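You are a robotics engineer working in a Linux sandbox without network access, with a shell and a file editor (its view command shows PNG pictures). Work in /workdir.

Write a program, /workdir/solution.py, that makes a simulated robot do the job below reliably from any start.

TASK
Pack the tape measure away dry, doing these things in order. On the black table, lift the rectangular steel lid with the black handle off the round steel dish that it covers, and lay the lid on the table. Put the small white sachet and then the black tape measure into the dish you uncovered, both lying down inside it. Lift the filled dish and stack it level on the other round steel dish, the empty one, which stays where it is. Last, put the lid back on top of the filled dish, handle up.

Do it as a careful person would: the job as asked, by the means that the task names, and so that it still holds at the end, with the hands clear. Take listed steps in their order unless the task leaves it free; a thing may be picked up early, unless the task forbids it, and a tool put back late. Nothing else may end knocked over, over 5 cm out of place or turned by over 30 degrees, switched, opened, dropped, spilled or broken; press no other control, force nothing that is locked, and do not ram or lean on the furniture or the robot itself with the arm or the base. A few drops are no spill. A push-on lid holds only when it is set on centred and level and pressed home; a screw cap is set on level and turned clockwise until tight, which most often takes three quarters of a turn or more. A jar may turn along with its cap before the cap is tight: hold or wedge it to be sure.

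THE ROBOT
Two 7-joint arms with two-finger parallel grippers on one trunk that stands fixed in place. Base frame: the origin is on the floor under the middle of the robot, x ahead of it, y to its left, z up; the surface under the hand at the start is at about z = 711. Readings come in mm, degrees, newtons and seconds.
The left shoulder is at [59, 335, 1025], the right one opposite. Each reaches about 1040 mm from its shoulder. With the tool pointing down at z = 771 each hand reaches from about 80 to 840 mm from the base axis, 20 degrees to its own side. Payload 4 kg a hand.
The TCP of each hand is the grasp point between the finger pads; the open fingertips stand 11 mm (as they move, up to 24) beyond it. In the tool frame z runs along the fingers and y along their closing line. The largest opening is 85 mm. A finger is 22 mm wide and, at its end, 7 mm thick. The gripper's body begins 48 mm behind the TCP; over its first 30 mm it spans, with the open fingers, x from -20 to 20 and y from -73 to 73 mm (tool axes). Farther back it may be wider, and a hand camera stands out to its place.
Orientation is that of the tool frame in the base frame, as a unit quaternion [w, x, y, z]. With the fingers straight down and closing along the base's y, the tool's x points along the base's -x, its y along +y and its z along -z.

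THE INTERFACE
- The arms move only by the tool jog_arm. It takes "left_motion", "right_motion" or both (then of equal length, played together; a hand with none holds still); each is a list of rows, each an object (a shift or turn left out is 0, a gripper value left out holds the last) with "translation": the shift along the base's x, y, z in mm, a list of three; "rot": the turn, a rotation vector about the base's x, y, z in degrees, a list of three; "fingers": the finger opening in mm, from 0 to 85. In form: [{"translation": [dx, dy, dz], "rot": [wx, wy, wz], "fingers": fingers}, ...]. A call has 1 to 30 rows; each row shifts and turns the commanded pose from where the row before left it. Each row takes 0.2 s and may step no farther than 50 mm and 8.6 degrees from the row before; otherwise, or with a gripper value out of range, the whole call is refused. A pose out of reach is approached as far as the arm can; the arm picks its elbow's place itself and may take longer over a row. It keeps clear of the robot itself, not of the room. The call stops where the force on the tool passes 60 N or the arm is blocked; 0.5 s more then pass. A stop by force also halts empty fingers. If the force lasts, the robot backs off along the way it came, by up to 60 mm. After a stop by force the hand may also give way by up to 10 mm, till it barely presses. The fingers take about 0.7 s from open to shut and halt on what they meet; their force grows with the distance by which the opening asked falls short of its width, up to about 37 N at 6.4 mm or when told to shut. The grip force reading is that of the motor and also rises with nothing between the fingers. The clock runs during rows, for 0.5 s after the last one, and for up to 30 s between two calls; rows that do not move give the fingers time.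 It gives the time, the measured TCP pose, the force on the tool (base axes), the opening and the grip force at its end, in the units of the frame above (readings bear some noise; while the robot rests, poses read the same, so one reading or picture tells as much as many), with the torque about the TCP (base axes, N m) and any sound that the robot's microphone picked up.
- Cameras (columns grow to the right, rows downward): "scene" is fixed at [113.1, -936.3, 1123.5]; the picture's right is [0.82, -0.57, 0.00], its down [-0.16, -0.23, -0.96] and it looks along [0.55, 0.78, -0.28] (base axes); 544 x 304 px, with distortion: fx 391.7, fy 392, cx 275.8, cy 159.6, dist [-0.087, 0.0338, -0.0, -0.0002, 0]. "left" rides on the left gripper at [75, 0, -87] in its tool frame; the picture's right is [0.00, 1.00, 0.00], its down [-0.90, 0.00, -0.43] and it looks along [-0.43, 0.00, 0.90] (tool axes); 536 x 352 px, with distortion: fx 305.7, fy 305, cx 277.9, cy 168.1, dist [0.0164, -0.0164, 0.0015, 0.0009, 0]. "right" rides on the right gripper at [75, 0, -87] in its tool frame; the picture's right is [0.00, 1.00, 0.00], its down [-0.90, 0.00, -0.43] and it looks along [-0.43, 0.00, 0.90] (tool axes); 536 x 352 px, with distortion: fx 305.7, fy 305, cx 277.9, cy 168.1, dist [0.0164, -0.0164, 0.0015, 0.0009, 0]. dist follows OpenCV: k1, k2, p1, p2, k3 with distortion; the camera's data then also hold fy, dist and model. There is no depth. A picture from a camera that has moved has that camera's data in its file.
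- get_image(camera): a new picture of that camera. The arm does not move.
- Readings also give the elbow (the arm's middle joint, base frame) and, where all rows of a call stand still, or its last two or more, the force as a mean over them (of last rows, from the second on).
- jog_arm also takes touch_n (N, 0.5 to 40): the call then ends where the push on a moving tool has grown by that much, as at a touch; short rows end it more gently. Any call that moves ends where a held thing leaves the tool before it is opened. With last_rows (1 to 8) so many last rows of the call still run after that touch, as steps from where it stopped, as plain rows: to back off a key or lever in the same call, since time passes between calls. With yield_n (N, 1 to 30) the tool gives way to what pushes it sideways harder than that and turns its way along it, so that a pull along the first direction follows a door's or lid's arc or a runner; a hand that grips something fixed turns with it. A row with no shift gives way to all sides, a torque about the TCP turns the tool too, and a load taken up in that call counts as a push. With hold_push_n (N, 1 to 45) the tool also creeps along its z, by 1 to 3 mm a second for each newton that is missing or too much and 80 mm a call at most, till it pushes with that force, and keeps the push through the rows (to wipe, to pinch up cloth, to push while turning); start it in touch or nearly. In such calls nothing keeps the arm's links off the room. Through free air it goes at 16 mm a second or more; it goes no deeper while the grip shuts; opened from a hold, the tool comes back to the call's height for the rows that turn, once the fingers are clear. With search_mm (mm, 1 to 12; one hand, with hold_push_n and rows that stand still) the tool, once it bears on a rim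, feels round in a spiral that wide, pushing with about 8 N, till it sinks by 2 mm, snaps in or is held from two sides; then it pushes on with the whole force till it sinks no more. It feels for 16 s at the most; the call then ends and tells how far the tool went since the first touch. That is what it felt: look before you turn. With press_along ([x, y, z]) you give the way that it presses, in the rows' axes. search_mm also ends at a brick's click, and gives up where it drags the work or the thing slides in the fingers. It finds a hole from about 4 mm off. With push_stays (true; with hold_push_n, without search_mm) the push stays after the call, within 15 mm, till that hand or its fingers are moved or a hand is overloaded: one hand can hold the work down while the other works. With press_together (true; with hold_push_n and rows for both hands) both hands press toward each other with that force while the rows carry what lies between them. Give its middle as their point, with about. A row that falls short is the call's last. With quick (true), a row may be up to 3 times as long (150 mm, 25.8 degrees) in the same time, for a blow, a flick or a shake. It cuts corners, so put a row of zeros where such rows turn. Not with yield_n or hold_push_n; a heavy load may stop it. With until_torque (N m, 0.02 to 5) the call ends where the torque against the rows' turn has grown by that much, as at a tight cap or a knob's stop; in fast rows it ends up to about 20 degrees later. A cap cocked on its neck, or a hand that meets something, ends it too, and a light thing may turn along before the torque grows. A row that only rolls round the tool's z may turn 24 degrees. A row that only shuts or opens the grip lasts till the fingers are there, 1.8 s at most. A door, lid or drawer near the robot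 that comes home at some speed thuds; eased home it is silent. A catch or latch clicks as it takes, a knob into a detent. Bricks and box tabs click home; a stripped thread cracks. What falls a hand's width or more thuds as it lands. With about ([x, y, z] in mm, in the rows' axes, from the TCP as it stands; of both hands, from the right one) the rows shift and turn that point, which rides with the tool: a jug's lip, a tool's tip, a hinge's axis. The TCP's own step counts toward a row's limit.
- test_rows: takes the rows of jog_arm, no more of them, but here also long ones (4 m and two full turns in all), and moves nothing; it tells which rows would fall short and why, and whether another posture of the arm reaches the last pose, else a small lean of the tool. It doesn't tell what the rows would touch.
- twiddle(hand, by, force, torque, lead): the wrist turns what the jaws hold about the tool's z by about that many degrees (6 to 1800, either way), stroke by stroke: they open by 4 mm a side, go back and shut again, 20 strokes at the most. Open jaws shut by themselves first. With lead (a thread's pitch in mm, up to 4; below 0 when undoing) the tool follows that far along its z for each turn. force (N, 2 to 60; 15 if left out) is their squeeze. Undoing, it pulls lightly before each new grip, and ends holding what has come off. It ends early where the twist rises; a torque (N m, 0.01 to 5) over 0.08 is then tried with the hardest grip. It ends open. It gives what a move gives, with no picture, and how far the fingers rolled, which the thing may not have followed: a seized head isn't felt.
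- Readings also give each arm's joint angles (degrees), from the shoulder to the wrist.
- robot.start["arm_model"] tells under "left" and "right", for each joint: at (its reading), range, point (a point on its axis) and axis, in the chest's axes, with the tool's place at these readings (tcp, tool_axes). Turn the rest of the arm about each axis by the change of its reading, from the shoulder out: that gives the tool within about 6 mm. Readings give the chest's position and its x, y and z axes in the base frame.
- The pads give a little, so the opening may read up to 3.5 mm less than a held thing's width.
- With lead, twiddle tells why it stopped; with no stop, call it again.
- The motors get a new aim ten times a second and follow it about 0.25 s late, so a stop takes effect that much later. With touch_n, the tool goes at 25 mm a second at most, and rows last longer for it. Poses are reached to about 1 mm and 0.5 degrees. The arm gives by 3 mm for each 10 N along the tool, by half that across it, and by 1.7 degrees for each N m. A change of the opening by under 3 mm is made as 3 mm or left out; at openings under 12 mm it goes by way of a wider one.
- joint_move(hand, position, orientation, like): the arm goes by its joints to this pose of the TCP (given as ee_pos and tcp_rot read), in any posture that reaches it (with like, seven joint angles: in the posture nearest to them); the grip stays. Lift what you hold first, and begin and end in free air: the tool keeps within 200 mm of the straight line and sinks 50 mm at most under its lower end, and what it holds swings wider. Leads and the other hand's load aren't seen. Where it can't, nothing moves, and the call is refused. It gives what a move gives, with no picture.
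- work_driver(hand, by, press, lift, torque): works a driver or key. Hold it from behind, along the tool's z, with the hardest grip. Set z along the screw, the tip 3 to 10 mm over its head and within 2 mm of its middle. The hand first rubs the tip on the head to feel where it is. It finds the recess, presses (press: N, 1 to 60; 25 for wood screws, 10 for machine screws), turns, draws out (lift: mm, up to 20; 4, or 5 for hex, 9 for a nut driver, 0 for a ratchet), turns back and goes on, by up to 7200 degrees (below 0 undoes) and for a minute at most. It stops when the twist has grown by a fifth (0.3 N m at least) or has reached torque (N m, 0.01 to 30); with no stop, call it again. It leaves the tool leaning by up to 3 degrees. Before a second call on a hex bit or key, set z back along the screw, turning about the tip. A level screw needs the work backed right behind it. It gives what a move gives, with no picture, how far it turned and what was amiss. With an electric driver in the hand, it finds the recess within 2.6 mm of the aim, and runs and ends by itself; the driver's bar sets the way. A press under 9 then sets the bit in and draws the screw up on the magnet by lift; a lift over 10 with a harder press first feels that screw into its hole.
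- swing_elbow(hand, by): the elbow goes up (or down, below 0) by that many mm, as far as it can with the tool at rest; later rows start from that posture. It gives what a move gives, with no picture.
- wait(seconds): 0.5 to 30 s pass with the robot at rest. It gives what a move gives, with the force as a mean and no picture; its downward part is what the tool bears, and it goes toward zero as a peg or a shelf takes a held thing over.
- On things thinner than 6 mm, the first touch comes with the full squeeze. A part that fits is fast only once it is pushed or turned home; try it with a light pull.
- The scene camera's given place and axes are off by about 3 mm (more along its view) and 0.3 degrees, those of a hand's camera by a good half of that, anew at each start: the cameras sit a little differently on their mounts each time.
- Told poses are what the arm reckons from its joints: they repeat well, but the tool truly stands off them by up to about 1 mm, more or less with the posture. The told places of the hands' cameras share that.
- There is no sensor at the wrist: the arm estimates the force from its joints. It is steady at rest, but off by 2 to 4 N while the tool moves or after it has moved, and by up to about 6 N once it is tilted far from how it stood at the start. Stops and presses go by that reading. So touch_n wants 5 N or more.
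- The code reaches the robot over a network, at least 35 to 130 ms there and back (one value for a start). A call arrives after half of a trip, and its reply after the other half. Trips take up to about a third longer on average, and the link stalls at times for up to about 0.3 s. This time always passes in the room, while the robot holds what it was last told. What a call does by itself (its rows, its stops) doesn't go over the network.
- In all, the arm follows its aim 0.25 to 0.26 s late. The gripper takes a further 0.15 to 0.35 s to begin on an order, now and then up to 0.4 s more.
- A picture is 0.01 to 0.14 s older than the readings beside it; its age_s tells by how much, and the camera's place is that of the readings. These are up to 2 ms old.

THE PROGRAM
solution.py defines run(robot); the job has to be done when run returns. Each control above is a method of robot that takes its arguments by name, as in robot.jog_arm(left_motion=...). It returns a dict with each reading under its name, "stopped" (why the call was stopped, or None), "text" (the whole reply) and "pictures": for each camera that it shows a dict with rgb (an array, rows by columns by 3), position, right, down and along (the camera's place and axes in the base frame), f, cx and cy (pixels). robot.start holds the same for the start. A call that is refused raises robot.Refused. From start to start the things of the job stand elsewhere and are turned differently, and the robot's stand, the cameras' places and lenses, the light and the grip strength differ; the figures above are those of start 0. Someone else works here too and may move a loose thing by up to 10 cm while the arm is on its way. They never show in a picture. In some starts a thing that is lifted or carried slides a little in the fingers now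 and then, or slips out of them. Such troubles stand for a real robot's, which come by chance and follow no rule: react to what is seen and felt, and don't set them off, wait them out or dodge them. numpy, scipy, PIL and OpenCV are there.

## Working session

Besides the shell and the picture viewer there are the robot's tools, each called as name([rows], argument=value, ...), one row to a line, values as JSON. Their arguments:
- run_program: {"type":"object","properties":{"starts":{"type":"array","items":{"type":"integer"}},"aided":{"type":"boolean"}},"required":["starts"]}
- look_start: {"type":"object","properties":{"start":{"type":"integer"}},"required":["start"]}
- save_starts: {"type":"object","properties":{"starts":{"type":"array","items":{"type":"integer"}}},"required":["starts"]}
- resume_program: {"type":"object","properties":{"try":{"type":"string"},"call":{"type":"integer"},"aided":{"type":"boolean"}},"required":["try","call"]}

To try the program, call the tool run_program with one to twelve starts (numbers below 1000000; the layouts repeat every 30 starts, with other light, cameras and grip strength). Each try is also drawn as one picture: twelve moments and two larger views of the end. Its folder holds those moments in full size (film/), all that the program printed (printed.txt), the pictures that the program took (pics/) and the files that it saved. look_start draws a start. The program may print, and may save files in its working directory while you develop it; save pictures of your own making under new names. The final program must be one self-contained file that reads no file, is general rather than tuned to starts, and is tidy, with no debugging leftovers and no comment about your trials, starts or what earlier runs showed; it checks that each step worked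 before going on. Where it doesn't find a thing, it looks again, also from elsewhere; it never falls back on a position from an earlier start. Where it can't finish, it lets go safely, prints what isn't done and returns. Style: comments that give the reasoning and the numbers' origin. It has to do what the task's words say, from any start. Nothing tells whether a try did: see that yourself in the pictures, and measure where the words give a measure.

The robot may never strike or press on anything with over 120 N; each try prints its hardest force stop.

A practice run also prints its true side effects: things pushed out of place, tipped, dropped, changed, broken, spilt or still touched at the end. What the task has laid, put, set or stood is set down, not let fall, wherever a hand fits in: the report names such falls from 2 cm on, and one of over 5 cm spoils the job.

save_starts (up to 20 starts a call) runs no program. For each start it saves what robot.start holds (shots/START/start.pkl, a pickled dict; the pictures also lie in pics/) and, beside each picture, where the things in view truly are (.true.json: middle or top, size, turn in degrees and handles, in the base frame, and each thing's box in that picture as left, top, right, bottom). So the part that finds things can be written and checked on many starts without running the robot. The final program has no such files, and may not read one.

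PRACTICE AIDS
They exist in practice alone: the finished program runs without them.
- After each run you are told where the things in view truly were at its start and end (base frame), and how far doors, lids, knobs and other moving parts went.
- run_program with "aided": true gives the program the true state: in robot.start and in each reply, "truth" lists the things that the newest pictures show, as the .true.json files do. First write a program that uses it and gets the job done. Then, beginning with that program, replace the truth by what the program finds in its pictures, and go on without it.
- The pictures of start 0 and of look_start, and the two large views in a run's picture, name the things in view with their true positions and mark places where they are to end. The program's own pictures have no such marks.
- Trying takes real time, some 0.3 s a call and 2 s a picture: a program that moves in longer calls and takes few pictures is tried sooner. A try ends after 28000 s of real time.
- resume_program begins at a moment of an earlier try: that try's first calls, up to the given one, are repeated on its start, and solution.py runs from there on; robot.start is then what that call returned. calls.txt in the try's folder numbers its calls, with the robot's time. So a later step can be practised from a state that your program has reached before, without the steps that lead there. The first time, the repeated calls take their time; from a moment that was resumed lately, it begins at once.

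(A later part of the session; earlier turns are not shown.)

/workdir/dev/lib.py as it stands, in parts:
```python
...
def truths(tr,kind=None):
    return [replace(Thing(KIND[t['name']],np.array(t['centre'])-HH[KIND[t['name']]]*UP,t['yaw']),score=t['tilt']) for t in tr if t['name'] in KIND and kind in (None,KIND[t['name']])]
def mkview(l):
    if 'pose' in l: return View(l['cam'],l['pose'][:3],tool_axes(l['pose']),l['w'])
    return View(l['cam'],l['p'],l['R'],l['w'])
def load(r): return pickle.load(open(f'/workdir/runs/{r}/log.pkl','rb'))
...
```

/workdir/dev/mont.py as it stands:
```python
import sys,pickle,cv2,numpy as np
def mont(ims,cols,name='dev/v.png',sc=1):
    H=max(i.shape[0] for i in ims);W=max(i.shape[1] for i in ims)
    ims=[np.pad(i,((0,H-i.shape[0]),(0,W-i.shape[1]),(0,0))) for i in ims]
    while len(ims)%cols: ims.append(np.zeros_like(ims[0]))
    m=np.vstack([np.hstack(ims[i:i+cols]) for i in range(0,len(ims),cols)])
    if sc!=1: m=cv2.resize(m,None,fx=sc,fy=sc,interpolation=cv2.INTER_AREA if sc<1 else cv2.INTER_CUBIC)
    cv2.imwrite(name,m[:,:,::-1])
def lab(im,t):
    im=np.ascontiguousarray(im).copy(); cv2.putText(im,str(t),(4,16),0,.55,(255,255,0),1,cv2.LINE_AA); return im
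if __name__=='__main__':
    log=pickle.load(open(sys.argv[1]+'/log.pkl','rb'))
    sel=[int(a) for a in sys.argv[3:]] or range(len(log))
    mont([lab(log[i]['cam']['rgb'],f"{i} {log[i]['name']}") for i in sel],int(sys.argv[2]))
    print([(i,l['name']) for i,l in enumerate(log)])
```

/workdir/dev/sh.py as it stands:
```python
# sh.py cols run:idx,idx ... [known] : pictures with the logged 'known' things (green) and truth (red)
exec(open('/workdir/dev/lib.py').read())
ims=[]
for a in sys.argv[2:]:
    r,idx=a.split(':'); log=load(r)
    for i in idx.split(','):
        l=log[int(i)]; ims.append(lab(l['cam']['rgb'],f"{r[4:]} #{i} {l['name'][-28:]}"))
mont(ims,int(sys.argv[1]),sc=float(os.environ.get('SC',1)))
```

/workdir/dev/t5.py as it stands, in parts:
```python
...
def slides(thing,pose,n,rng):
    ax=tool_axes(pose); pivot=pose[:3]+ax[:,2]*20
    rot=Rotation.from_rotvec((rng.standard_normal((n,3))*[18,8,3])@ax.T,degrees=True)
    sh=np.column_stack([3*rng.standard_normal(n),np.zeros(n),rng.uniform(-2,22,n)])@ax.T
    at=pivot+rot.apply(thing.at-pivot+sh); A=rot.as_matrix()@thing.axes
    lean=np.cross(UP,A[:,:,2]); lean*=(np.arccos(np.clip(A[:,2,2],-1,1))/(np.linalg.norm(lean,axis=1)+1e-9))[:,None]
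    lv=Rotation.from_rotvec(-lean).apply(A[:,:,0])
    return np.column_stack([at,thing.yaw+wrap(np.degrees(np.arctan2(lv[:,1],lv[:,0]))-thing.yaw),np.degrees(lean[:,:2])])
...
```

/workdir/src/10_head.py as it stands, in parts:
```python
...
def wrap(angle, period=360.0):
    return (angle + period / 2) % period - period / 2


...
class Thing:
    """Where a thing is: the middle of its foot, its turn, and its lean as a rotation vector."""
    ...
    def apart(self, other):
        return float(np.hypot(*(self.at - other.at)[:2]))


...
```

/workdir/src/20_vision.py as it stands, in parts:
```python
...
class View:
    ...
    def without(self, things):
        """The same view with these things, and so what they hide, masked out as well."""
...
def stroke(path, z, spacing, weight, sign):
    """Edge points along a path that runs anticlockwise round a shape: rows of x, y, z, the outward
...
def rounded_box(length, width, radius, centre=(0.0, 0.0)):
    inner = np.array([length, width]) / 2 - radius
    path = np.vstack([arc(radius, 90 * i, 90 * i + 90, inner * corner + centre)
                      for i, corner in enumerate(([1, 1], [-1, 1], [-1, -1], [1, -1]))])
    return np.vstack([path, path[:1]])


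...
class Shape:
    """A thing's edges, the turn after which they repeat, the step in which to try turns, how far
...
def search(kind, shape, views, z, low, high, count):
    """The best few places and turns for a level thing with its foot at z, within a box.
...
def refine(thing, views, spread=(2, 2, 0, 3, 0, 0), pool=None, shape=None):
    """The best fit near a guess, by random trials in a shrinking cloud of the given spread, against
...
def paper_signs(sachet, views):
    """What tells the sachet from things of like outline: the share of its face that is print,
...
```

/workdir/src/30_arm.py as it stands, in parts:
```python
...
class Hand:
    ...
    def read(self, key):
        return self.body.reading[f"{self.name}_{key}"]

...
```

```bash
cd /workdir && cat dev/t5.py dev/t6.py dev/t7.py; ls runs; ls runs/010_start51; cat runs/010_start30/log.txt | head -150 | cut -c1-200
```

```text
exec(open('/workdir/dev/lib.py').read())
ims=[]
for r,idx in (('010_start37',(27,28)),('010_start30',(27,28)),('010_start51',(37,38)),('006_start20',(6,))):
    log=load(r); V=[mkview(log[i]) for i in idx]; T=sorted(truths(log[idx[0]]['truth'],'dish'),key=lambda t:-t.at[2])
    tape=truths(log[idx[0]]['truth'],'tape')
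    g=Thing('dish',T[0].at*[1,1,0]+725*UP+[2,-2,0])
    for VV in [V]+[[v] for v in V]:
        t0=time.time(); f=refine(g,[v.without(tape) for v in VV],(3,3,3,0,3,3))
        print(r,len(VV),f.to_base(21*UP)-T[0].at-21*UP,'lean',f.lean,'tilt %.1f true %d s%.2f'%(f.tilt,T[0].score,f.score),'%.2fs'%(time.time()-t0))
# in hand
def slides(thing,pose,n,rng):
    ax=tool_axes(pose); pivot=pose[:3]+ax[:,2]*20
    rot=Rotation.from_rotvec((rng.standard_normal((n,3))*[18,8,3])@ax.T,degrees=True)
    sh=np.column_stack([3*rng.standard_normal(n),np.zeros(n),rng.uniform(-2,22,n)])@ax.T
    at=pivot+rot.apply(thing.at-pivot+sh); A=rot.as_matrix()@thing.axes
    lean=np.cross(UP,A[:,:,2]); lean*=(np.arccos(np.clip(A[:,2,2],-1,1))/(np.linalg.norm(lean,axis=1)+1e-9))[:,None]
    lv=Rotation.from_rotvec(-lean).apply(A[:,:,0])
    return np.column_stack([at,thing.yaw+wrap(np.degrees(np.arctan2(lv[:,1],lv[:,0]))-thing.yaw),np.degrees(lean[:,:2])])
for r,i0,idx in (('010_start51',34,(35,36)),('010_start37',24,(25,26)),('010_start30',24,(25,26))):
    log=load(r); k=log[i0]['known']['dish']; th=Thing(*k)
    for i in idx:
        l=log[i]; v=mkview(l); g=riding(th,log[i0]['pose'],l['pose']); t=min(truths(l['truth'],'dish'),key=g.apart)
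        a=refine(g,[v],(2,2,2,0,2,2)); t0=time.time(); b=refine(g,[v],(3,3,3,0,3,3),slides(g,l['pose'],2500,np.random.default_rng(0)))
        for f in (a,b): print(r,i,f.to_base(21*UP)-t.at-21*UP,'lean',f.lean,'tilt %.1f true %d s%.2f'%(f.tilt,t.score,f.score),'%.2fs'%(time.time()-t0))
exec(open('/workdir/dev/lib.py').read())
np.set_printoptions(precision=2)
def distinct(F):
    out=[]
    for f in sorted(F,key=lambda f:-f.score):
        if all(f.apart(o)>15 for o in out): out.append(f)
    return out
for r in sys.argv[1:]:
    log=load(r); V=[mkview(l) for l in log[:6]]; T=[t for l in log[:6] for t in truths(l['truth'])]
    for kind in ('sachet','tape'):
        F=distinct([refine(t,V) for t in search(kind,SHAPES[kind],V,711,*WORK_AREA,6)]); t=[t for t in T if t.kind==kind][0]
        print(r[4:],kind,' '.join(f"{'*' if f.apart(t)<8 else ''}{f.score:.2f}"+(str(paper_signs(f,V)) if kind=='sachet' else f"({f.at[0]:.0f},{f.at[1]:.0f})") for f in F[:4]))
    for i,l in enumerate(log[6:],6):
        if 'known' not in l: continue
        S=truths(l['truth'],'sachet'); v=mkview(l)
        if S and S[0].at[2]>720 and 'look_at' in l['name'] and ('pack' in l['name'] or 'stack/look' in l['name']):
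            t=S[0]; d=min(truths(l['truth'],'dish'),key=t.apart); v=v.without(truths(l['truth'],'tape')); sh=SHAPES['packed sachet']
            F=distinct([refine(x,[v],shape=sh) for x in search('sachet',sh,[v],t.at[2],d.at[:2]-45,d.at[:2]+45,6)])
            print('   in dish',i,' '.join(f"{'*%.0f,%.0f '%(f.apart(t),wrap(f.yaw-t.yaw,180)) if f.apart(t)<8 else ''}{f.score:.2f}/{paper_signs(f,[v])[0]:.2f}" for f in F[:4]))
exec(open('/workdir/dev/lib.py').read())
def rect(v,t,z,R=45,cell=0.5):
    g=grid(np.arange(R,-R,-cell),np.arange(-R,R,cell),[z]).reshape(int(2*R/cell),-1,3)[...,[1,0,2]]
    px=v.project(t.to_base(g)); return sample(v.rgb,px),sample(v.clear,px).mean()
ims=[];acc=[];sa=[]
for r in ('010_start37','010_start30','010_start42','010_start51'):
    log=load(r); row=[]
    for i,l in enumerate(log):
        v=mkview(l)
        for t in truths(l['truth'],'tape'):
            if t.score>0 or len(row)>=8: continue
            f=refine(t,[v]); im,c=rect(v,f,30)
            if c>.8 and (i<6 or 'tape' in l['name']): row.append(lab((255*(im/255)**.7).astype(np.uint8),f"{i} {f.score:.2f}"))
        for t in truths(l['truth'],'sachet'):
            if 'sachet/transfer:sachet/reach_for' in l['name']:
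                f=refine(t,[v]); im,c=rect(v,f,3,22.5,0.25); sa.append(im)
    ims+=row+[np.zeros((180,180,3),np.uint8)]*(8-len(row))
ims+=[s.astype(np.uint8) for s in sa[:8]]
mont(ims,8)
m=np.mean([s.mean(2)/np.median(s.mean(2)[50:130,60:120]) for s in sa],0); np.set_printoptions(precision=2)
print([(22.5-0.25*i,round(float(m[i,55:125].mean()),2)) for i in range(16,166,4)])
003_start22
004_start20
005_start20
006_start20
007_start30
007_start37
008_start30
008_start37
009_start30
009_start37
010_start30
010_start37
010_start42
010_start51
calls.txt
film
film.png
log.pkl
log.txt
pics
printed.txt
solution.py
#0 t16 uncover/take_stock/survey l [ 469.9  210.  1029.9    0.1   25.1   -0.2] w85.1
#1 t18 uncover/take_stock/survey l [ 640.5  210.  1029.7   -0.2   24.7    0.3] w85.1
#2 t20 uncover/take_stock/survey l [ 790.8  209.8 1029.     0.1   32.9    0.1] w85.1
#3 t36 uncover/take_stock/survey r [ 470.5 -110.2 1029.9   -0.1   24.8    0.2] w85.1
#4 t38 uncover/take_stock/survey r [ 639.5 -110.4 1029.7   -0.    25.3    0.1] w85.1
#5 t41 uncover/take_stock/survey r [ 791.  -109.9 1029.6    0.    32.6   -0.1] w85.1
   loc lid [0, 1, 2, 3, 4, 5] ok [586.2  60.9 753. ] y90 lean[0. 0.] s0.80 err[ 0.2 -2.1  0. ] dyaw-0 ttilt0 3.4s
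   loc spare [0, 1, 2, 3, 4, 5] ok [877.2 214.9 711. ] y0 lean[0. 0.] s0.76 err[ 1.2 -1.1  0. ] dyaw0 ttilt0 1.1s
   loc sachet [0, 1, 2, 3, 4, 5] ok [849.2 -46.6 711. ] y108 lean[0. 0.] s0.91 err[ 0.2 -2.6  0. ] dyaw-1 ttilt0 1.0s
   loc tape [0, 1, 2, 3, 4, 5] ok [ 500.5 -169.7  711. ] y222 lean[0. 0.] s0.78 err[ 2.5 -4.7 -0.5] dyaw0 ttilt0 2.3s
   plan lid l c3.5 pick[586.2  60.9 794.2 -90.1   0.    0. ] place[662.  256.  752.2  -0.    0.    0. ] goal[662.  256.  711.  180.    2.9] 0.6s
#6 t60 uncover/transfer:lid/reach_for l [586.6  59.8 868.8 -90.3   0.2   0.1] w31.5
   loc lid [6] ok [587.1  63.3 753. ] y90 lean[0. 0.] s0.96 err[1.1 0.3 0. ] dyaw-0 ttilt0 moved3 0.4s
   feel -> None at [586.9  63.8 794.8 -89.8  -0.2  -0.2] F[-0.7 -1.4  0.8] w31.5
#7 t65 uncover/transfer:lid/pick l [586.9  63.8 794.8 -89.8  -0.2  -0.2] w31.5
#8 t67 uncover/transfer:lid/deliver/carry/_in_hand/in_hand l [586.7  64.  808.8 -89.8  -0.3  -0.2] w8.7
   held lid [586.9  63.6 766.9] y90 lean[0.2 0. ] s0.96 err[ 0.9 -0.4 -0.1] dyaw-0 ttilt0 F[-0.5  0.5 -1.6] g38.4
#9 t71 uncover/transfer:lid/deliver/carry/_in_hand/in_hand l [662.  256.3 809.    0.2  -0.1  -0.3] w8.7
   held lid [662.6 256.3 767.1] y180 lean[-0.2 -0. ] s0.96 err[0.6 0.3 0.1] dyaw-0 ttilt0 F[-0.3  0.2 -2. ] g38.5
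   feel -> 9.8 at [661.9 256.1 752.7   0.6  -0.1  -0.3] F[-1.6  0.2 -1. ] w8.7
#10 t81 uncover/look_at l [665.5 256.1 910.2   0.1   5.3   0.2] w85.1
   loc lid [10] ok [662.9 256.5 710.8] y-180 lean[-0.2 -0. ] s0.99 err[-0.1  0.5 -0.2] dyaw-1 ttilt0 moved1 0.4s
#11 t84 uncover/seek:dish/look_at l [594.5  61.  927.9  -0.5   4.9  -0.1] w85.1
   loc dish [11] ok [586.3  63.2 711. ] y0 lean[0. 0.] s0.76 err[0.3 0.2 0. ] dyaw0 ttilt0 moved2 0.4s
   plan sachet r c3.3 pick[846.6 -47.5 736.7  18.1  24.    0. ] place[548.6  63.2 750.7  -0.   24.    0. ] goal[551.3  63.2 725.   90.    0.1] 0.2s
#12 t96 pack:sachet/transfer:sachet/reach_for r [817.3 -57.7 803.4  18.3  23.9   0. ] w60.0
   loc sachet [12] ok [850.5 -45.6 711. ] y107 lean[0. 0.] s0.80 err[ 1.5 -1.6  0. ] dyaw-2 ttilt0 moved2 0.2s
   feel -> None at [847.3 -47.  736.8  17.2  24.3  -0.5] F[-0.5 -0.6  1.6] w60.4
   feel -> 11.8 at [847.9 -46.7 732.5  17.4  24.2   0. ] F[ 1.1 -0.1  1. ] w60.0
#13 t104 pack:sachet/transfer:sachet/pick r [847.2 -46.3 736.8  17.4  24.2   0.2] w60.4
#14 t106 pack:sachet/transfer:sachet/deliver/carry/_in_hand/in_hand r [846.8 -46.3 792.2  17.4  24.1   0.1] w31.9
   held sachet [850.  -45.8 766.5] y107 lean[-0.1  0.1] s0.80 err[ 1.   0.2 -0.5] dyaw-1 ttilt0 F[-0.4 -0.4  0.3] g25.6
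#15 t110 pack:sachet/transfer:sachet/deliver/carry/_in_hand/in_hand r [548.5  62.7 792.6   0.3  23.9   0.3] w31.9
   held sachet [551.6  62.3 766.9] y90 lean[0.1 0.3] s0.80 err[ 1.6 -0.7 -0.1] dyaw-1 ttilt0 F[0.2 0.1 0.7] g25.5
   loc dish [15] ok [586.8  61.5 711. ] y0 lean[0. 0.] s0.85 err[ 0.8 -1.5  0. ] dyaw0 ttilt0 moved2 0.4s
   feel -> 10.2 at [547.5  64.  750.9   0.2  24.1   0.3] F[-0.3  1.3  2. ] w31.9
#16 t123 pack:sachet/look_at r [527.9  61.4 848.2   0.   24.8   0.3] w84.7
   loc dish [16] ok [587.5  60.8 711. ] y0 lean[0. 0.] s0.85 err[ 1.5 -2.2  0. ] dyaw0 ttilt0 moved1 0.3s
   loc sachet [16] ok [550.6  61.8 725. ] y91 lean[0.1 0.1] s0.62 err[ 0.6 -2.2  0. ] dyaw-0 ttilt0 moved2 0.3s
   plan tape l c4.4 pick[ 500.5 -169.7  734.6  -47.5    0.     0. ] place[606.5  60.8 748.6   0.    0.    0. ] goal[606.5  60.8 725.  270.    0.1] 0.5s
#17 t139 pack:tape/transfer:tape/reach_for l [ 500.8 -170.5  810.6  -47.8    0.    -0.1] w78.3
   loc tape [17] ok [ 498.6 -166.6  711. ] y221 lean[0. 0.] s0.85 err[ 0.6 -1.6 -0.5] dyaw-1 ttilt0 moved4 0.3s
   feel -> 2.2 at [ 499.3 -166.9  736.7  -49.4   -0.5   -0.1] F[0.6 0.3 2.7] w78.3
#18 t144 pack:tape/transfer:tape/pick l [ 498.2 -166.1  745.1  -49.4   -0.4    0.1] w78.3
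#19 t148 pack:tape/transfer:tape/deliver/carry/_in_hand/in_hand l [ 498.3 -166.1  801.8  -49.3   -0.4    0.1] w55.9
   held tape [ 498.3 -166.8  766.7] y-139 lean[ 0. -0.] s0.85 err[ 0.3 -1.8  0.2] dyaw-1 ttilt0 F[ 0.1 -1.1 -2.3] g38.8
#20 t150 pack:tape/transfer:tape/deliver/carry/_in_hand/in_hand l [606.8  60.9 802.5  -0.3  -0.5  -0.2] w55.9
   held tape [607.3  60.2 767.4] y-90 lean[-0.3  0.1] s0.85 err[ 1.3 -0.8 -0.1] dyaw-1 ttilt0 F[-0.5 -1.3 -0.8] g38.6
   loc dish [20] ok [586.3  63.3 711. ] y0 lean[0. 0.] s0.72 err[0.3 0.3 0. ] dyaw0 ttilt0 moved3 0.3s
   feel -> 10.1 at [606.   61.8 760.2  -0.3  -0.2   0.3] F[-0.4  0.   0.5] w55.9
#21 t160 pack:tape/look_at l [578.2  63.7 861.2   0.2   5.   -0.1] w85.1
   loc dish [21] ok [586.1  62.7 711. ] y0 lean[0. 0.] s0.76 err[ 0.1 -0.3  0. ] dyaw0 ttilt0 moved1 0.4s
   loc tape [21] ok [606.7  61.3 725. ] y-90 lean[ 0.3 -0.2] s0.92 err[ 1.7 -0.7 -0.5] dyaw-1 ttilt0 moved0 0.6s
#22 t164 stack/seek:spare/look_at l [810.9 215.5 918.5   0.   24.8  -0.1] w85.1
   loc spare [22] ok [876.  215.3 711. ] y0 lean[0. 0.] s0.80 err[-0.  -0.7  0. ] dyaw0 ttilt0 moved1 0.2s
   plan dish l c4.9 pick[622.3 125.3 751.3 -30.    0.  -22. ] place[829.5 270.7 765.3  40.    0.  -22. ] goal[876.  215.3 725.   70.    0. ] 0.0s
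#23 t168 stack/transfer:dish/reach_for l [636.6 148.4 821.3 -29.9   0.  -22. ] w20.5
   loc dish [23] ok [586.4  63.8 711. ] y0 lean[0. 0.] s0.70 err[0.4 0.8 0. ] dyaw0 ttilt0 moved1 0.4s
   feel -> None at [623.3 126.9 751.  -29.9   0.  -22. ] F[-0.8  0.3  1.8] w20.5
#24 t174 stack/transfer:dish/pick l [623.3 126.9 751.  -29.9   0.  -22. ] w20.5
#25 t176 stack/transfer:dish/deliver/carry/_in_hand/in_hand l [623.5 127.3 807.3 -29.9  -0.1 -21.5] w4.9
   held dish [588.1  63.3 767.6] y0 lean[-1.1  1.3] s0.58 err[-0.9 -0.7 -0.4] dyaw0 ttilt1 F[-0.5 -1.  -3.7] g36.5
#26 t180 stack/transfer:dish/deliver/carry/_in_hand/in_hand l [829.2 268.9 808.8  39.9   0.5 -20.3] w4.9
   held dish [874.1 217.  770.3] y70 lean[ 0.9 -0.6] s0.66 err[-2.9  2.   2.3] dyaw0 ttilt0 F[-0.9  0.8 -3.1] g36.3
   feel -> 21.6 at [828.6 268.8 778.3  39.9   0.5 -20.4] F[ 1.3  0.2 -0.9] w4.9
#27 t190 stack/look_at l [827.8 215.6 863.1  45.2  15.2 -15. ] w85.1
#28 t193 stack/look_at l [812.2 292.8 850.1  44.6  -4.8 -45. ] w85.1
   loc dish [27, 28] ok [872.1 213.  725. ] y0 lean[0. 0.] s0.63 err[-1.9 -3.  -2. ] dyaw0 ttilt3 moved4 0.6s
   loc tape [27, 28] ok [885.8 230.7 739. ] y-15 lean[0. 0.] s0.62 err[ 2.8 -1.3 -1.5] dyaw1 ttilt3 moved2 0.8s
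   loc sachet [27, 28] ok [863.8 173.8 739. ] y166 lean[1.4 0.7] s0.60 err[ 0.8 -8.2 -3. ] dyaw1 ttilt3 SUBST! moved5 0.4s
   plan lid l c1.8 pick[660.5 255.7 753.5   0.2  20.    7. ] place[869.6 213.1 812.7 -20.   20.    7. ] goal[872.1 213.  770.  160.    0. ] 0.0s
#29 t199 cover/transfer:lid/reach_for l [634.6 245.8 823.7   0.2  20.    6.7] w31.5
   loc lid [29] ok [660.4 255.6 710.8] y-180 lean[-0.2 -0. ] s0.96 err[ 1.4 -0.4 -0.2] dyaw-1 ttilt0 moved3 0.4s
   feel -> None at [658.3 255.3 752.4   0.6  20.    7. ] F[0.6 0.1 2.2] w31.5
#30 t204 cover/transfer:lid/pick l [658.3 255.3 752.4   0.6  20.    7. ] w31.5
   TROUBLE the lid is not between the fingers
#31 t212 seek:lid/look_at l [631.7 255.5 926.6   0.1  15.1  -0.1] w85.1
   loc lid [31] ok [565.6 251.6 711. ] y-180 lean[0. 0.] s0.99 err[1.6 1.6 0. ] dyaw-0 ttilt0 moved95 0.4s
   plan lid l c2.1 pick[563.3 249.8 755.4  -0.1  20.   14. ] place[869.3 212.2 814.4 -20.   20.   14. ] goal[872.1 213.  770.  160.    0. ] 0.1s
#32 t214 cover/transfer:lid/reach_for l [538.2 232.1 824.2  -0.5  19.7  14.1] w31.5
   loc lid [32] ok [563.5 249.6 711. ] y-180 lean[0. 0.] s0.96 err[-0.5 -0.4  0. ] dyaw0 ttilt0 moved3 0.4s
   feel -> None at [561.  248.7 754.8   0.1  20.2  14. ] F[-0.4  0.7  0.7] w31.5
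#33 t219 cover/transfer:lid/pick l [561.  248.7 754.8   0.1  20.2  14. ] w31.5
#34 t222 cover/transfer:lid/deliver/carry/_in_hand/in_hand l [561.4 248.7 830.8  -0.3  20.2  13.9] w8.7
   held lid [564.  249.3 787.2] y-180 lean[-0.   0.1] s0.96 err[ 0.  -2.7  0.2] dyaw-5 ttilt0 F[-0.7  0.6 -1.8] g38.8
#35 t226 cover/transfer:lid/deliver/carry/_in_hand/in_hand l [869.6 212.3 829.2 -20.4  20.2  13.8] w8.7
   held lid [872.3 211.9 785.6] y160 lean[-0.1  0.1] s0.96 err[-0.7 -2.1  0.6] dyaw-4 ttilt0 F[-1.9  1.3 -0.6] g39.1
   feel -> 12.5 at [870.2 213.  816.1 -20.5  20.3  14.2] F[ 1.1 -0.2  1.7] w8.7
#36 t234 cover/look_at l [813.1 228.3 940.6 -15.3  25.   -0. ] w85.1
#37 t240 cover/look_at l [766.8 116.7 862.4 -75.  -25.   45.1] w85.1
   loc lid [36, 37] NOTFOUND [873.1 212.9 772.5] y160 lean[ 0.2 -0.2] s0.96 err[ 0.1 -1.1  1.5] dyaw-5 ttilt4 SUBST! moved0 0.6s
```

View /workdir/start0/pics/000_scene.png

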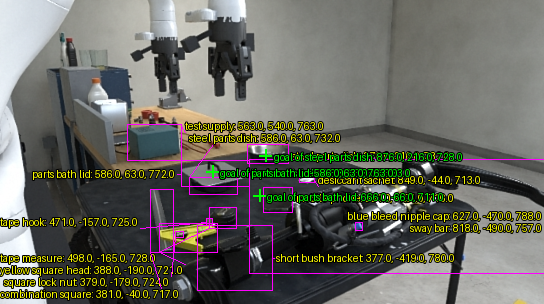

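View /workdir/runs/010_start30/film.png

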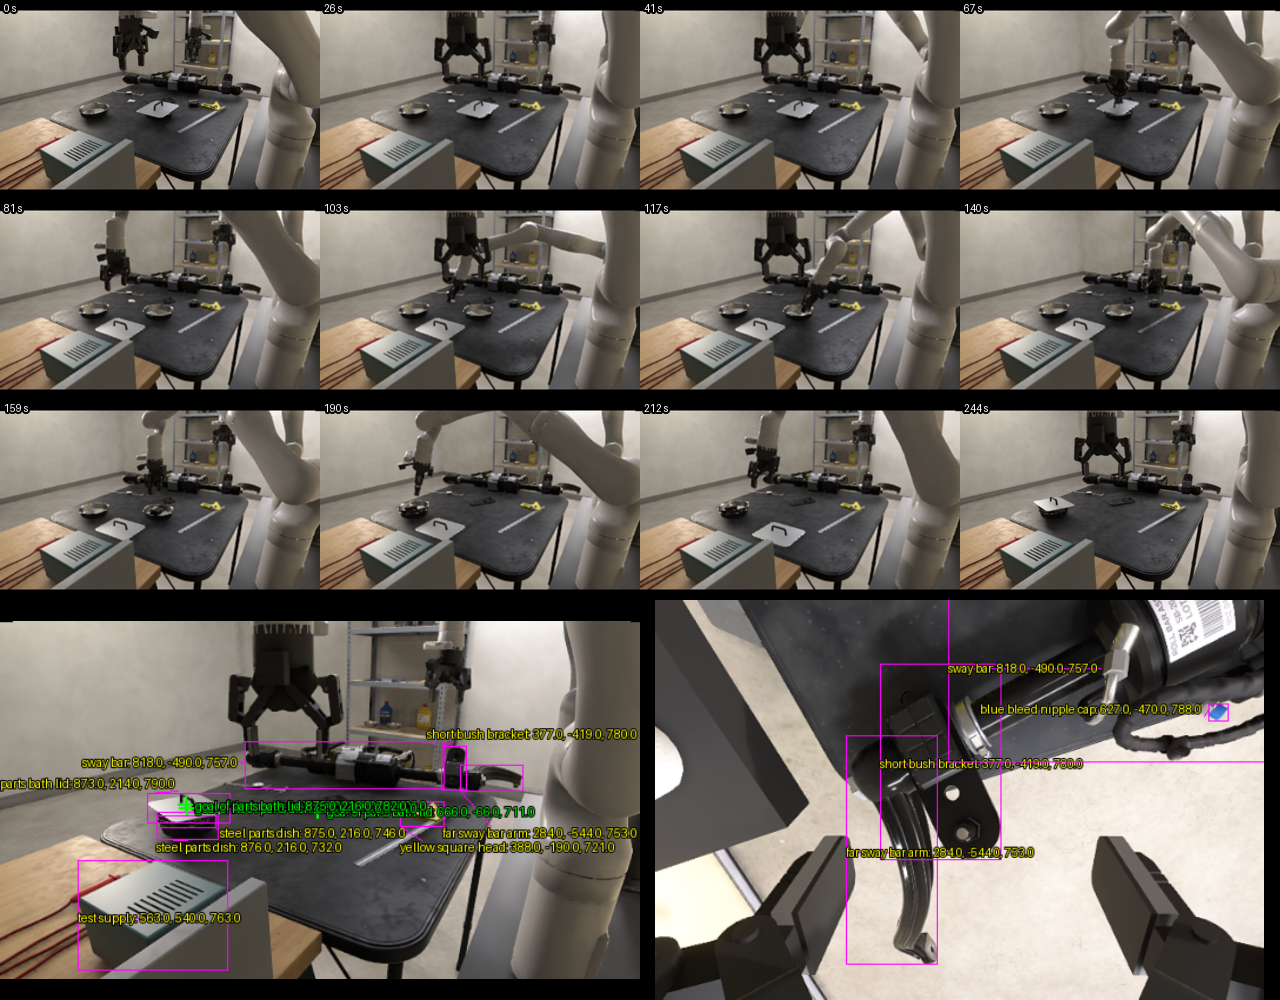

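```bash
cd /workdir && python3 dev/sh.py 3 010_start30:1,7,16,21,26,27,28,36,37; python3 - <<'P'
import json,glob
for f in sorted(glob.glob('/workdir/shots/0/pics/*.true.json'))[:1]:
    d=json.load(open(f)); print(type(d)); 
    for t in (d if isinstance(d,list) else d.get('things',d)): print(t)
P
```

```text
<class 'dict'>
{'name': 'parts bath lid', 'centre': [586.0, 63.0, 772.0], 'size': [182.0, 147.0, 38.0], 'yaw': 90.0, 'tilt': 0, 'foot_top_z': [753.0, 791.0], 'box': [81, 103, 252, 218]}
{'name': 'black card table', 'top': [666.0, -66.0, 711.0], 'size': [800.0, 800.0], 'yaw': 90.0}
{'name': 'desiccant sachet', 'centre': [849.0, -44.0, 713.0], 'size': [32.0, 40.0, 4.0], 'yaw': 109.0, 'tilt': 0, 'foot_top_z': [711.0, 715.0]}
{'name': 'steel parts dish', 'centre': [586.0, 63.0, 732.0], 'size': [150.0, 146.0, 42.0], 'yaw': 90.0, 'tilt': 0, 'foot_top_z': [711.0, 753.0], 'box': [146, 100, 183, 103]}
{'name': 'tape measure', 'centre': [498.0, -165.0, 728.0], 'size': [56.0, 54.0, 33.0], 'yaw': -138.0, 'tilt': 0, 'foot_top_z': [711.0, 744.0], 'box': [-6, 68, 13, 105]}
{'name': 'steel parts dish', 'centre': [876.0, 216.0, 732.0], 'size': [150.0, 146.0, 42.0], 'yaw': -48.0, 'tilt': 0, 'foot_top_z': [711.0, 753.0], 'box': [249, 284, 343, 356]}
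{'name': 'tape hook', 'centre': [471.0, -157.0, 725.0], 'handles': [[456.0, -162.0, 725.0]], 'moves': 'slides', 'axis': [-0.74, -0.67, 0.0], 'now': -0.0, 'shut_open': [0.0, 210.0]}
{'name': 'tape lock slide', 'centre': [482.0, -142.0, 725.0], 'handles': [[481.0, -141.0, 725.0]], 'moves': 'slides', 'axis': [-0.74, -0.67, 0.0], 'now': 0.0, 'shut_open': [0.0, 6.0], 'box': [-6, 69, 2, 79]}
{'name': 'yellow square head', 'centre': [388.0, -190.0, 721.0], 'handles': [[429.0, -177.0, 724.0]], 'moves': 'slides', 'axis': [0.25, 0.97, -0.03], 'now': -0.0, 'shut_open': [-20.0, 301.0]}
{'name': 'square lock nut', 'centre': [379.0, -179.0, 724.0], 'handles': [[379.0, -179.0, 724.0]], 'moves': 'turns', 'axis': [-0.96, 0.27, 0.0], 'pivot': [372.0, -177.0, 724.0], 'now': 180.0, 'shut_open': [0.0, 180.0]}
{'name': 'short bush bracket', 'centre': [377.0, -419.0, 780.0], 'handles': [[390.0, -499.0, 843.0]], 'moves': 'turns', 'axis': [-0.99, -0.16, 0.0], 'pivot': [377.0, -420.0, 766.0], 'now': 0.0, 'shut_open': [0.0, 45.0]}
{'name': 'mobile phone', 'centre': [681.0, -121.0, 716.0], 'size': [158.0, 77.0, 11.0], 'yaw': 57.0, 'tilt': 0, 'foot_top_z': [711.0, 722.0], 'box': [-1, 168, 122, 253]}
{'name': 'combination square', 'centre': [381.0, -40.0, 717.0], 'size': [394.0, 24.0, 2.0], 'yaw': 76.0, 'tilt': 1, 'foot_top_z': [711.0, 723.0], 'box': [72, -18, 247, 29]}
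{'name': 'blue bleed nipple cap', 'centre': [627.0, -470.0, 788.0], 'size': [15.0, 15.0, 16.0], 'yaw': 99.0, 'tilt': 0, 'foot_top_z': [780.0, 796.0]}
{'name': 'sway bar', 'centre': [818.0, -490.0, 757.0], 'size': [398.0, 954.0, 173.0], 'yaw': 99.0, 'tilt': 0, 'foot_top_z': [671.0, 844.0]}
{'name': 'test supply', 'centre': [563.0, 540.0, 763.0], 'size': [136.0, 166.0, 104.0], 'yaw': 90.0, 'tilt': 0, 'foot_top_z': [711.0, 815.0], 'box': [488, 66, 564, 231]}
```

View /workdir/dev/v.png

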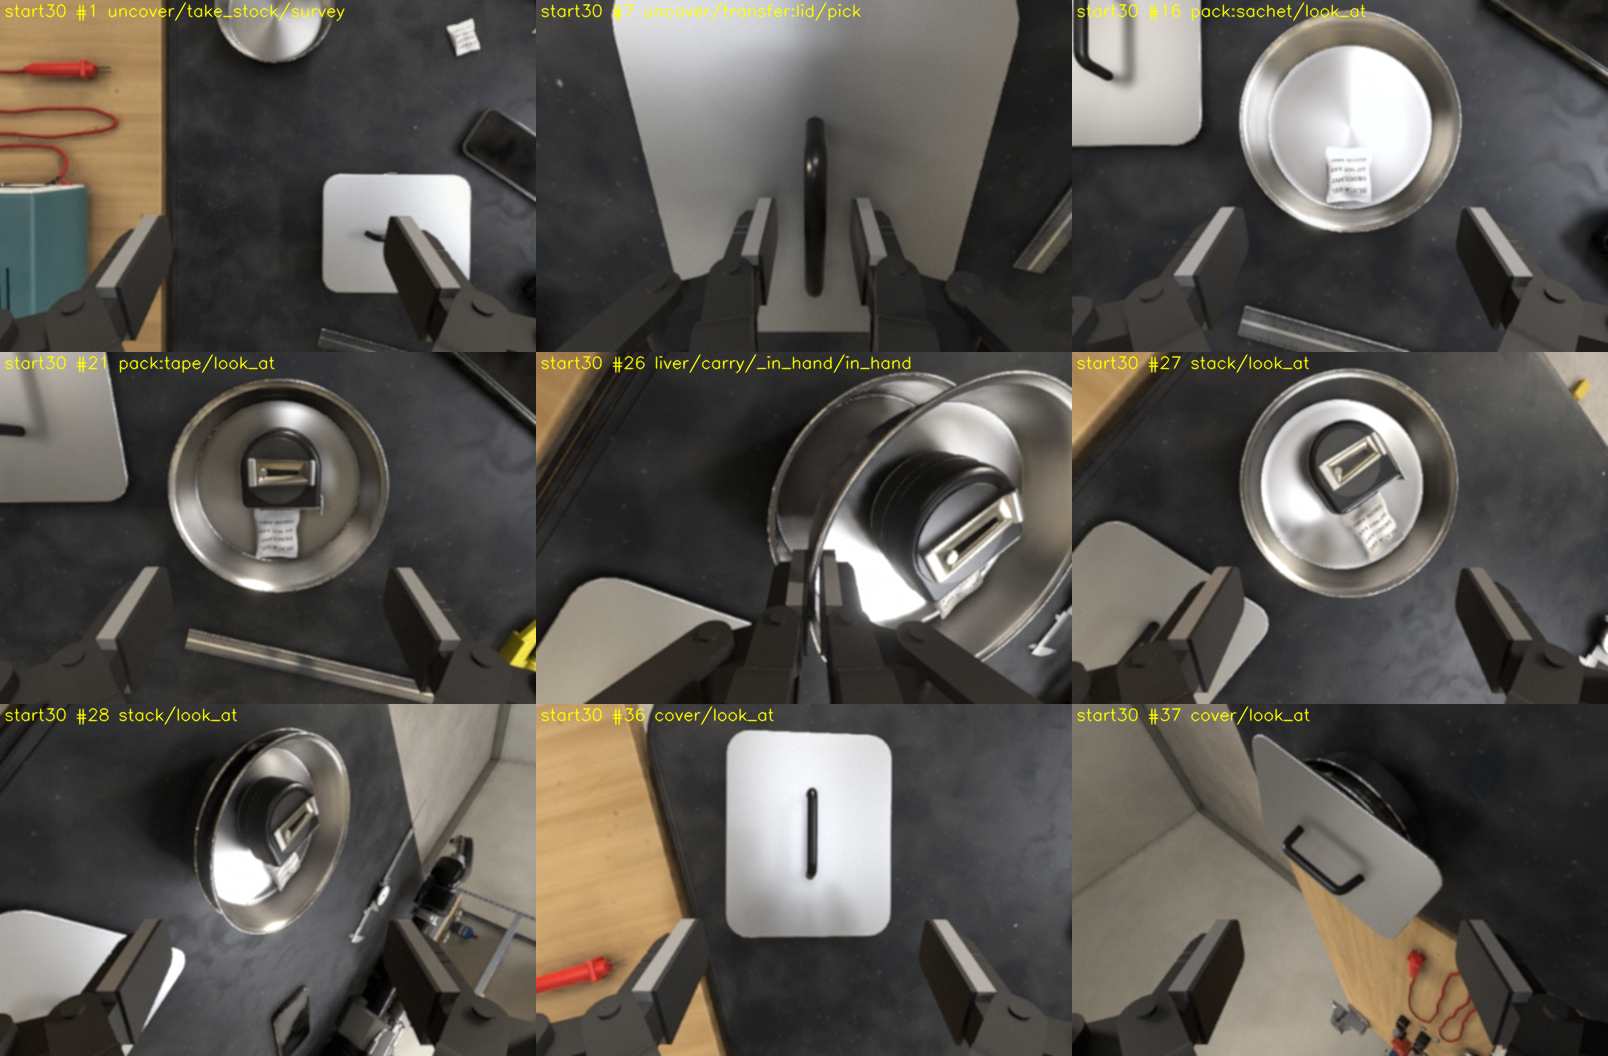

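```bash
cd /workdir && cat > dev/t8.py <<'P'
exec(open('/workdir/dev/lib.py').read())
np.set_printoptions(precision=2)
def distinct(F):
    out=[]
    for f in sorted(F,key=lambda f:-f.score):
        if all(f.apart(o)>9 or abs(wrap(f.yaw-o.yaw,180))>20 for o in out): out.append(f)
    return out
def lines(w,h=1.7):
    return np.vstack([stroke(p,3,2.5,w/8,-1) for y in (-11.4,-3.5,3.5,11.4) for p in ([[-11,y-h],[11,y-h]],[[11,y+h],[-11,y+h]])])
for w in (0.5,):
  sh=Shape(np.vstack([stroke(rounded_box(31,38.5,1),2,2,1-w,0),lines(w)]),180,7.5,0.7,.3)
  for r in sys.argv[1:]:
    log=load(r)
    for i,l in enumerate(log[6:],6):
        if 'known' not in l: continue
        S=truths(l['truth'],'sachet'); v=mkview(l)
        if S and 720<S[0].at[2]<745 and ('look_at' in l['name'] or 'reach_for' in l['name']) and truths(l['truth'],'dish'):
            t=S[0]; d=min(truths(l['truth'],'dish'),key=t.apart); v=v.without(truths(l['truth'],'tape'))
            F=distinct([refine(x,[v],shape=sh) for x in search('sachet',sh,[v],t.at[2],d.at[:2]-45,d.at[:2]+45,5)])
            print(w,r[4:],i,l['name'][-22:],' '.join(f"{'*%.0f,%.0f '%(f.apart(t),wrap(f.yaw-t.yaw,180)) if f.apart(t)<6 else ''}{f.score:.2f}/{paper_signs(f,[v])[0]:.2f}" for f in F[:3]))
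P
python3 dev/t8.py 010_start37 010_start30 010_start51 009_start30 009_start37
```

```text
0.5 start37 16 pack:sachet/look_at *2,0 0.62/0.25 0.35/0.13 0.34/0.14
0.5 start37 17 ransfer:tape/reach_for 0.59/0.26 0.36/0.14 0.21/0.05
0.5 start37 21 pack:tape/look_at *1,1 0.60/0.21 0.36/0.10 0.32/0.22
0.5 start37 22 ack/seek:spare/look_at 0.00/0.00 0.00/0.00 0.00/0.00
0.5 start37 23 ransfer:dish/reach_for 0.49/0.17 *5,1 0.41/0.20 0.36/0.02
0.5 start37 33 cover/look_at 0.17/0.00 0.14/0.00 0.12/0.00
0.5 start37 34 cover/look_at 0.33/0.00 0.31/0.22 0.25/0.21
0.5 start30 16 pack:sachet/look_at *2,1 0.61/0.15 0.25/0.09 0.22/0.01
0.5 start30 17 ransfer:tape/reach_for 0.27/0.00 0.25/0.01 0.20/0.00
0.5 start30 21 pack:tape/look_at *2,-1 0.77/0.17 0.64/0.15 0.22/0.02
0.5 start30 22 ack/seek:spare/look_at 0.00/0.00 0.00/0.00 0.00/0.00
0.5 start30 23 ransfer:dish/reach_for *4,-2 0.62/0.10 0.31/0.07 0.22/0.05
0.5 start30 27 stack/look_at *3,-0 0.51/0.15 0.47/0.15 0.27/0.09
0.5 start30 28 stack/look_at *6,-2 0.43/0.04 0.34/0.00 0.24/0.05
0.5 start30 29 transfer:lid/reach_for 0.00/0.00 0.00/0.00 0.00/0.00
0.5 start30 31 seek:lid/look_at 0.00/0.00 0.00/0.00 0.00/0.00
0.5 start30 32 transfer:lid/reach_for 0.00/0.00 0.00/0.00 0.00/0.00
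0.5 start30 36 cover/look_at 0.20/0.00 0.15/0.00 0.14/0.00
0.5 start30 37 cover/look_at 0.28/0.00 0.24/0.16 0.21/0.18
0.5 start51 25 pack:sachet/look_at *3,0 0.67/0.27 0.37/0.14 0.25/0.04
0.5 start51 26 ransfer:tape/reach_for 0.00/0.00 0.00/0.00 0.00/0.00
0.5 start51 31 pack:tape/look_at *3,-0 0.67/0.21 0.16/0.07
0.5 start51 32 ack/seek:spare/look_at 0.00/0.00 0.00/0.00 0.00/0.00
0.5 start51 33 ransfer:dish/reach_for *2,1 0.68/0.29 0.41/0.19 0.29/0.11
0.5 start51 37 stack/look_at *2,-1 0.59/0.24 0.45/0.14 0.28/0.19
0.5 start51 38 stack/look_at *3,0 0.61/0.23 0.27/0.13 0.16/0.01
0.5 start51 39 transfer:lid/reach_for 0.28/0.00 0.27/0.00 0.23/0.03
0.5 start51 40 transfer:lid/reach_for 0.50/0.15 *3,-1 0.47/0.27 0.26/0.00
0.5 start51 44 cover/look_at *3,1 0.57/0.19 0.40/0.14 0.20/0.04
0.5 start51 45 cover/look_at 0.40/0.19 0.18/0.07 0.18/0.01
```

```bash
cd /workdir && cat > dev/t9.py <<'P'
exec(open('/workdir/dev/lib.py').read())
exec(open('/workdir/dev/t5.py').read().split('# in hand')[1].split('for r,i0')[0])
for r in sys.argv[1:]:
    log=load(r)
    for i,l in enumerate(log):
        if not (l['name'].endswith('/pick') or 'in_hand' in l['name']): continue
        name=l['name'].split('transfer:')[1].split('/')[0]
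        if name=='sachet' and 'in_hand' in l['name']: continue
        v=mkview(l); g=Thing(*l['known'][name]); T=truths(l['truth'],name)
        t=min(T,key=g.apart) if T else None
        if name=='dish': v=v.without([Thing(*l['known']['tape'])])
        a=refine(g,[v],(2,2,2,2,2,2)); s=f"{r[4:]} {i} {name} {l['name'][-5:]} prior_err{np.linalg.norm(g.at-t.at) if t else -1:.0f} firm s{a.score:.2f} d{np.linalg.norm(a.at-g.at):.1f} tilt{a.tilt:.1f}"
        if 'in_hand' in l['name']:
            b=refine(g,[v],(3,3,3,3,3,3),slides(g,l['pose'],2500,np.random.default_rng(0))); s+=f" | slid s{b.score:.2f} d{np.linalg.norm(b.at-g.at):.1f} tilt{b.tilt:.1f} true{t.score if t else -1}"
        print(s)
P
python3 dev/t9.py 010_start37 010_start30 010_start51 010_start42
```

```text
start37 7 lid /pick prior_err6 firm s0.99 d6.8 tilt0.3
start37 8 lid _hand prior_err7 firm s0.75 d3.0 tilt0.6 | slid s0.85 d8.2 tilt5.1 true0
start37 9 lid _hand prior_err6 firm s0.87 d9.7 tilt4.3 | slid s0.80 d9.0 tilt0.7 true0
start37 13 sachet /pick prior_err1 firm s0.97 d6.7 tilt2.2
start37 18 tape /pick prior_err1 firm s0.87 d1.8 tilt4.1
start37 19 tape _hand prior_err2 firm s0.89 d1.5 tilt2.5 | slid s0.89 d1.7 tilt3.4 true0
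start37 20 tape _hand prior_err1 firm s0.89 d0.8 tilt3.4 | slid s0.89 d0.8 tilt3.6 true0
start37 24 dish /pick prior_err1 firm s0.83 d2.6 tilt0.3
start37 25 dish _hand prior_err2 firm s0.82 d4.2 tilt1.4 | slid s0.82 d4.7 tilt1.5 true1
start37 26 dish _hand prior_err56 firm s0.63 d3.4 tilt1.0 | slid s0.62 d3.0 tilt1.2 true0
start37 30 lid /pick prior_err3 firm s1.00 d9.4 tilt0.3
start37 31 lid _hand prior_err3 firm s0.92 d8.6 tilt4.2 | slid s0.82 d7.8 tilt1.1 true0
start37 32 lid _hand prior_err4 firm s0.90 d9.9 tilt4.9 | slid s0.78 d10.1 tilt0.6 true0
start30 7 lid /pick prior_err1 firm s1.00 d2.6 tilt0.2
start30 8 lid _hand prior_err1 firm s0.85 d3.2 tilt0.4 | slid s0.85 d3.2 tilt0.3 true0
start30 9 lid _hand prior_err1 firm s0.89 d3.1 tilt0.6 | slid s0.88 d3.5 tilt0.2 true0
start30 13 sachet /pick prior_err2 firm s1.00 d9.6 tilt0.2
start30 18 tape /pick prior_err2 firm s0.81 d1.5 tilt1.0
start30 19 tape _hand prior_err2 firm s0.86 d1.6 tilt0.6 | slid s0.86 d1.1 tilt0.9 true0
start30 20 tape _hand prior_err2 firm s0.85 d1.6 tilt1.1 | slid s0.85 d1.6 tilt0.9 true0
start30 24 dish /pick prior_err1 firm s0.69 d0.7 tilt0.5
start30 25 dish _hand prior_err2 firm s0.68 d1.4 tilt1.5 | slid s0.69 d1.9 tilt1.3 true1
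start30 26 dish _hand prior_err1 firm s0.71 d2.0 tilt0.5 | slid s0.73 d1.5 tilt0.2 true0
start30 30 lid /pick prior_err97 firm s0.08 d1.7 tilt7.4
start30 33 lid /pick prior_err1 firm s1.00 d2.2 tilt0.9
start30 34 lid _hand prior_err3 firm s0.88 d4.8 tilt0.7 | slid s0.88 d5.1 tilt0.6 true0
start30 35 lid _hand prior_err2 firm s1.00 d3.7 tilt1.2 | slid s1.00 d3.7 tilt1.0 true0
start51 7 lid /pick prior_err5 firm s0.99 d8.3 tilt1.1
start51 8 lid _hand prior_err6 firm s0.87 d8.4 tilt0.3 | slid s0.87 d8.1 tilt0.6 true0
start51 9 lid _hand prior_err8 firm s0.84 d11.7 tilt3.1 | slid s0.94 d12.9 tilt3.8 true3
start51 13 sachet /pick prior_err2 firm s0.99 d12.5 tilt1.6
start51 18 sachet /pick prior_err1 firm s1.00 d11.0 tilt1.7
start51 22 sachet /pick prior_err3 firm s0.98 d6.2 tilt1.1
start51 27 tape /pick prior_err2 firm s0.79 d4.2 tilt2.0
start51 28 tape _hand prior_err2 firm s0.78 d3.9 tilt1.9 | slid s0.78 d4.0 tilt1.9 true0
start51 29 tape _hand prior_err1 firm s0.79 d5.6 tilt1.1 | slid s0.78 d5.3 tilt1.3 true0
start51 30 tape _hand prior_err2 firm s0.77 d6.1 tilt1.3 | slid s0.75 d5.3 tilt2.6 true0
start51 34 dish /pick prior_err4 firm s0.67 d3.2 tilt0.1
start51 35 dish _hand prior_err42 firm s0.31 d9.3 tilt4.9 | slid s0.59 d45.0 tilt19.7 true21
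start51 36 dish _hand prior_err43 firm s0.38 d2.9 tilt2.1 | slid s0.49 d42.0 tilt24.1 true24
start51 41 lid /pick prior_err0 firm s0.82 d6.9 tilt0.9
start51 42 lid _hand prior_err3 firm s0.60 d13.1 tilt4.9 | slid s0.95 d7.7 tilt13.6 true12
start51 43 lid _hand prior_err3 firm s0.70 d9.4 tilt12.8 | slid s0.77 d7.8 tilt15.2 true14
start42 7 lid /pick prior_err1 firm s1.00 d0.4 tilt0.2
start42 8 lid _hand prior_err1 firm s0.86 d1.6 tilt0.6 | slid s0.86 d1.5 tilt0.8 true0
start42 9 lid _hand prior_err1 firm s0.81 d2.9 tilt3.3 | slid s0.80 d1.8 tilt0.2 true0
start42 13 sachet /pick prior_err94 firm s0.22 d6.5 tilt7.8
```

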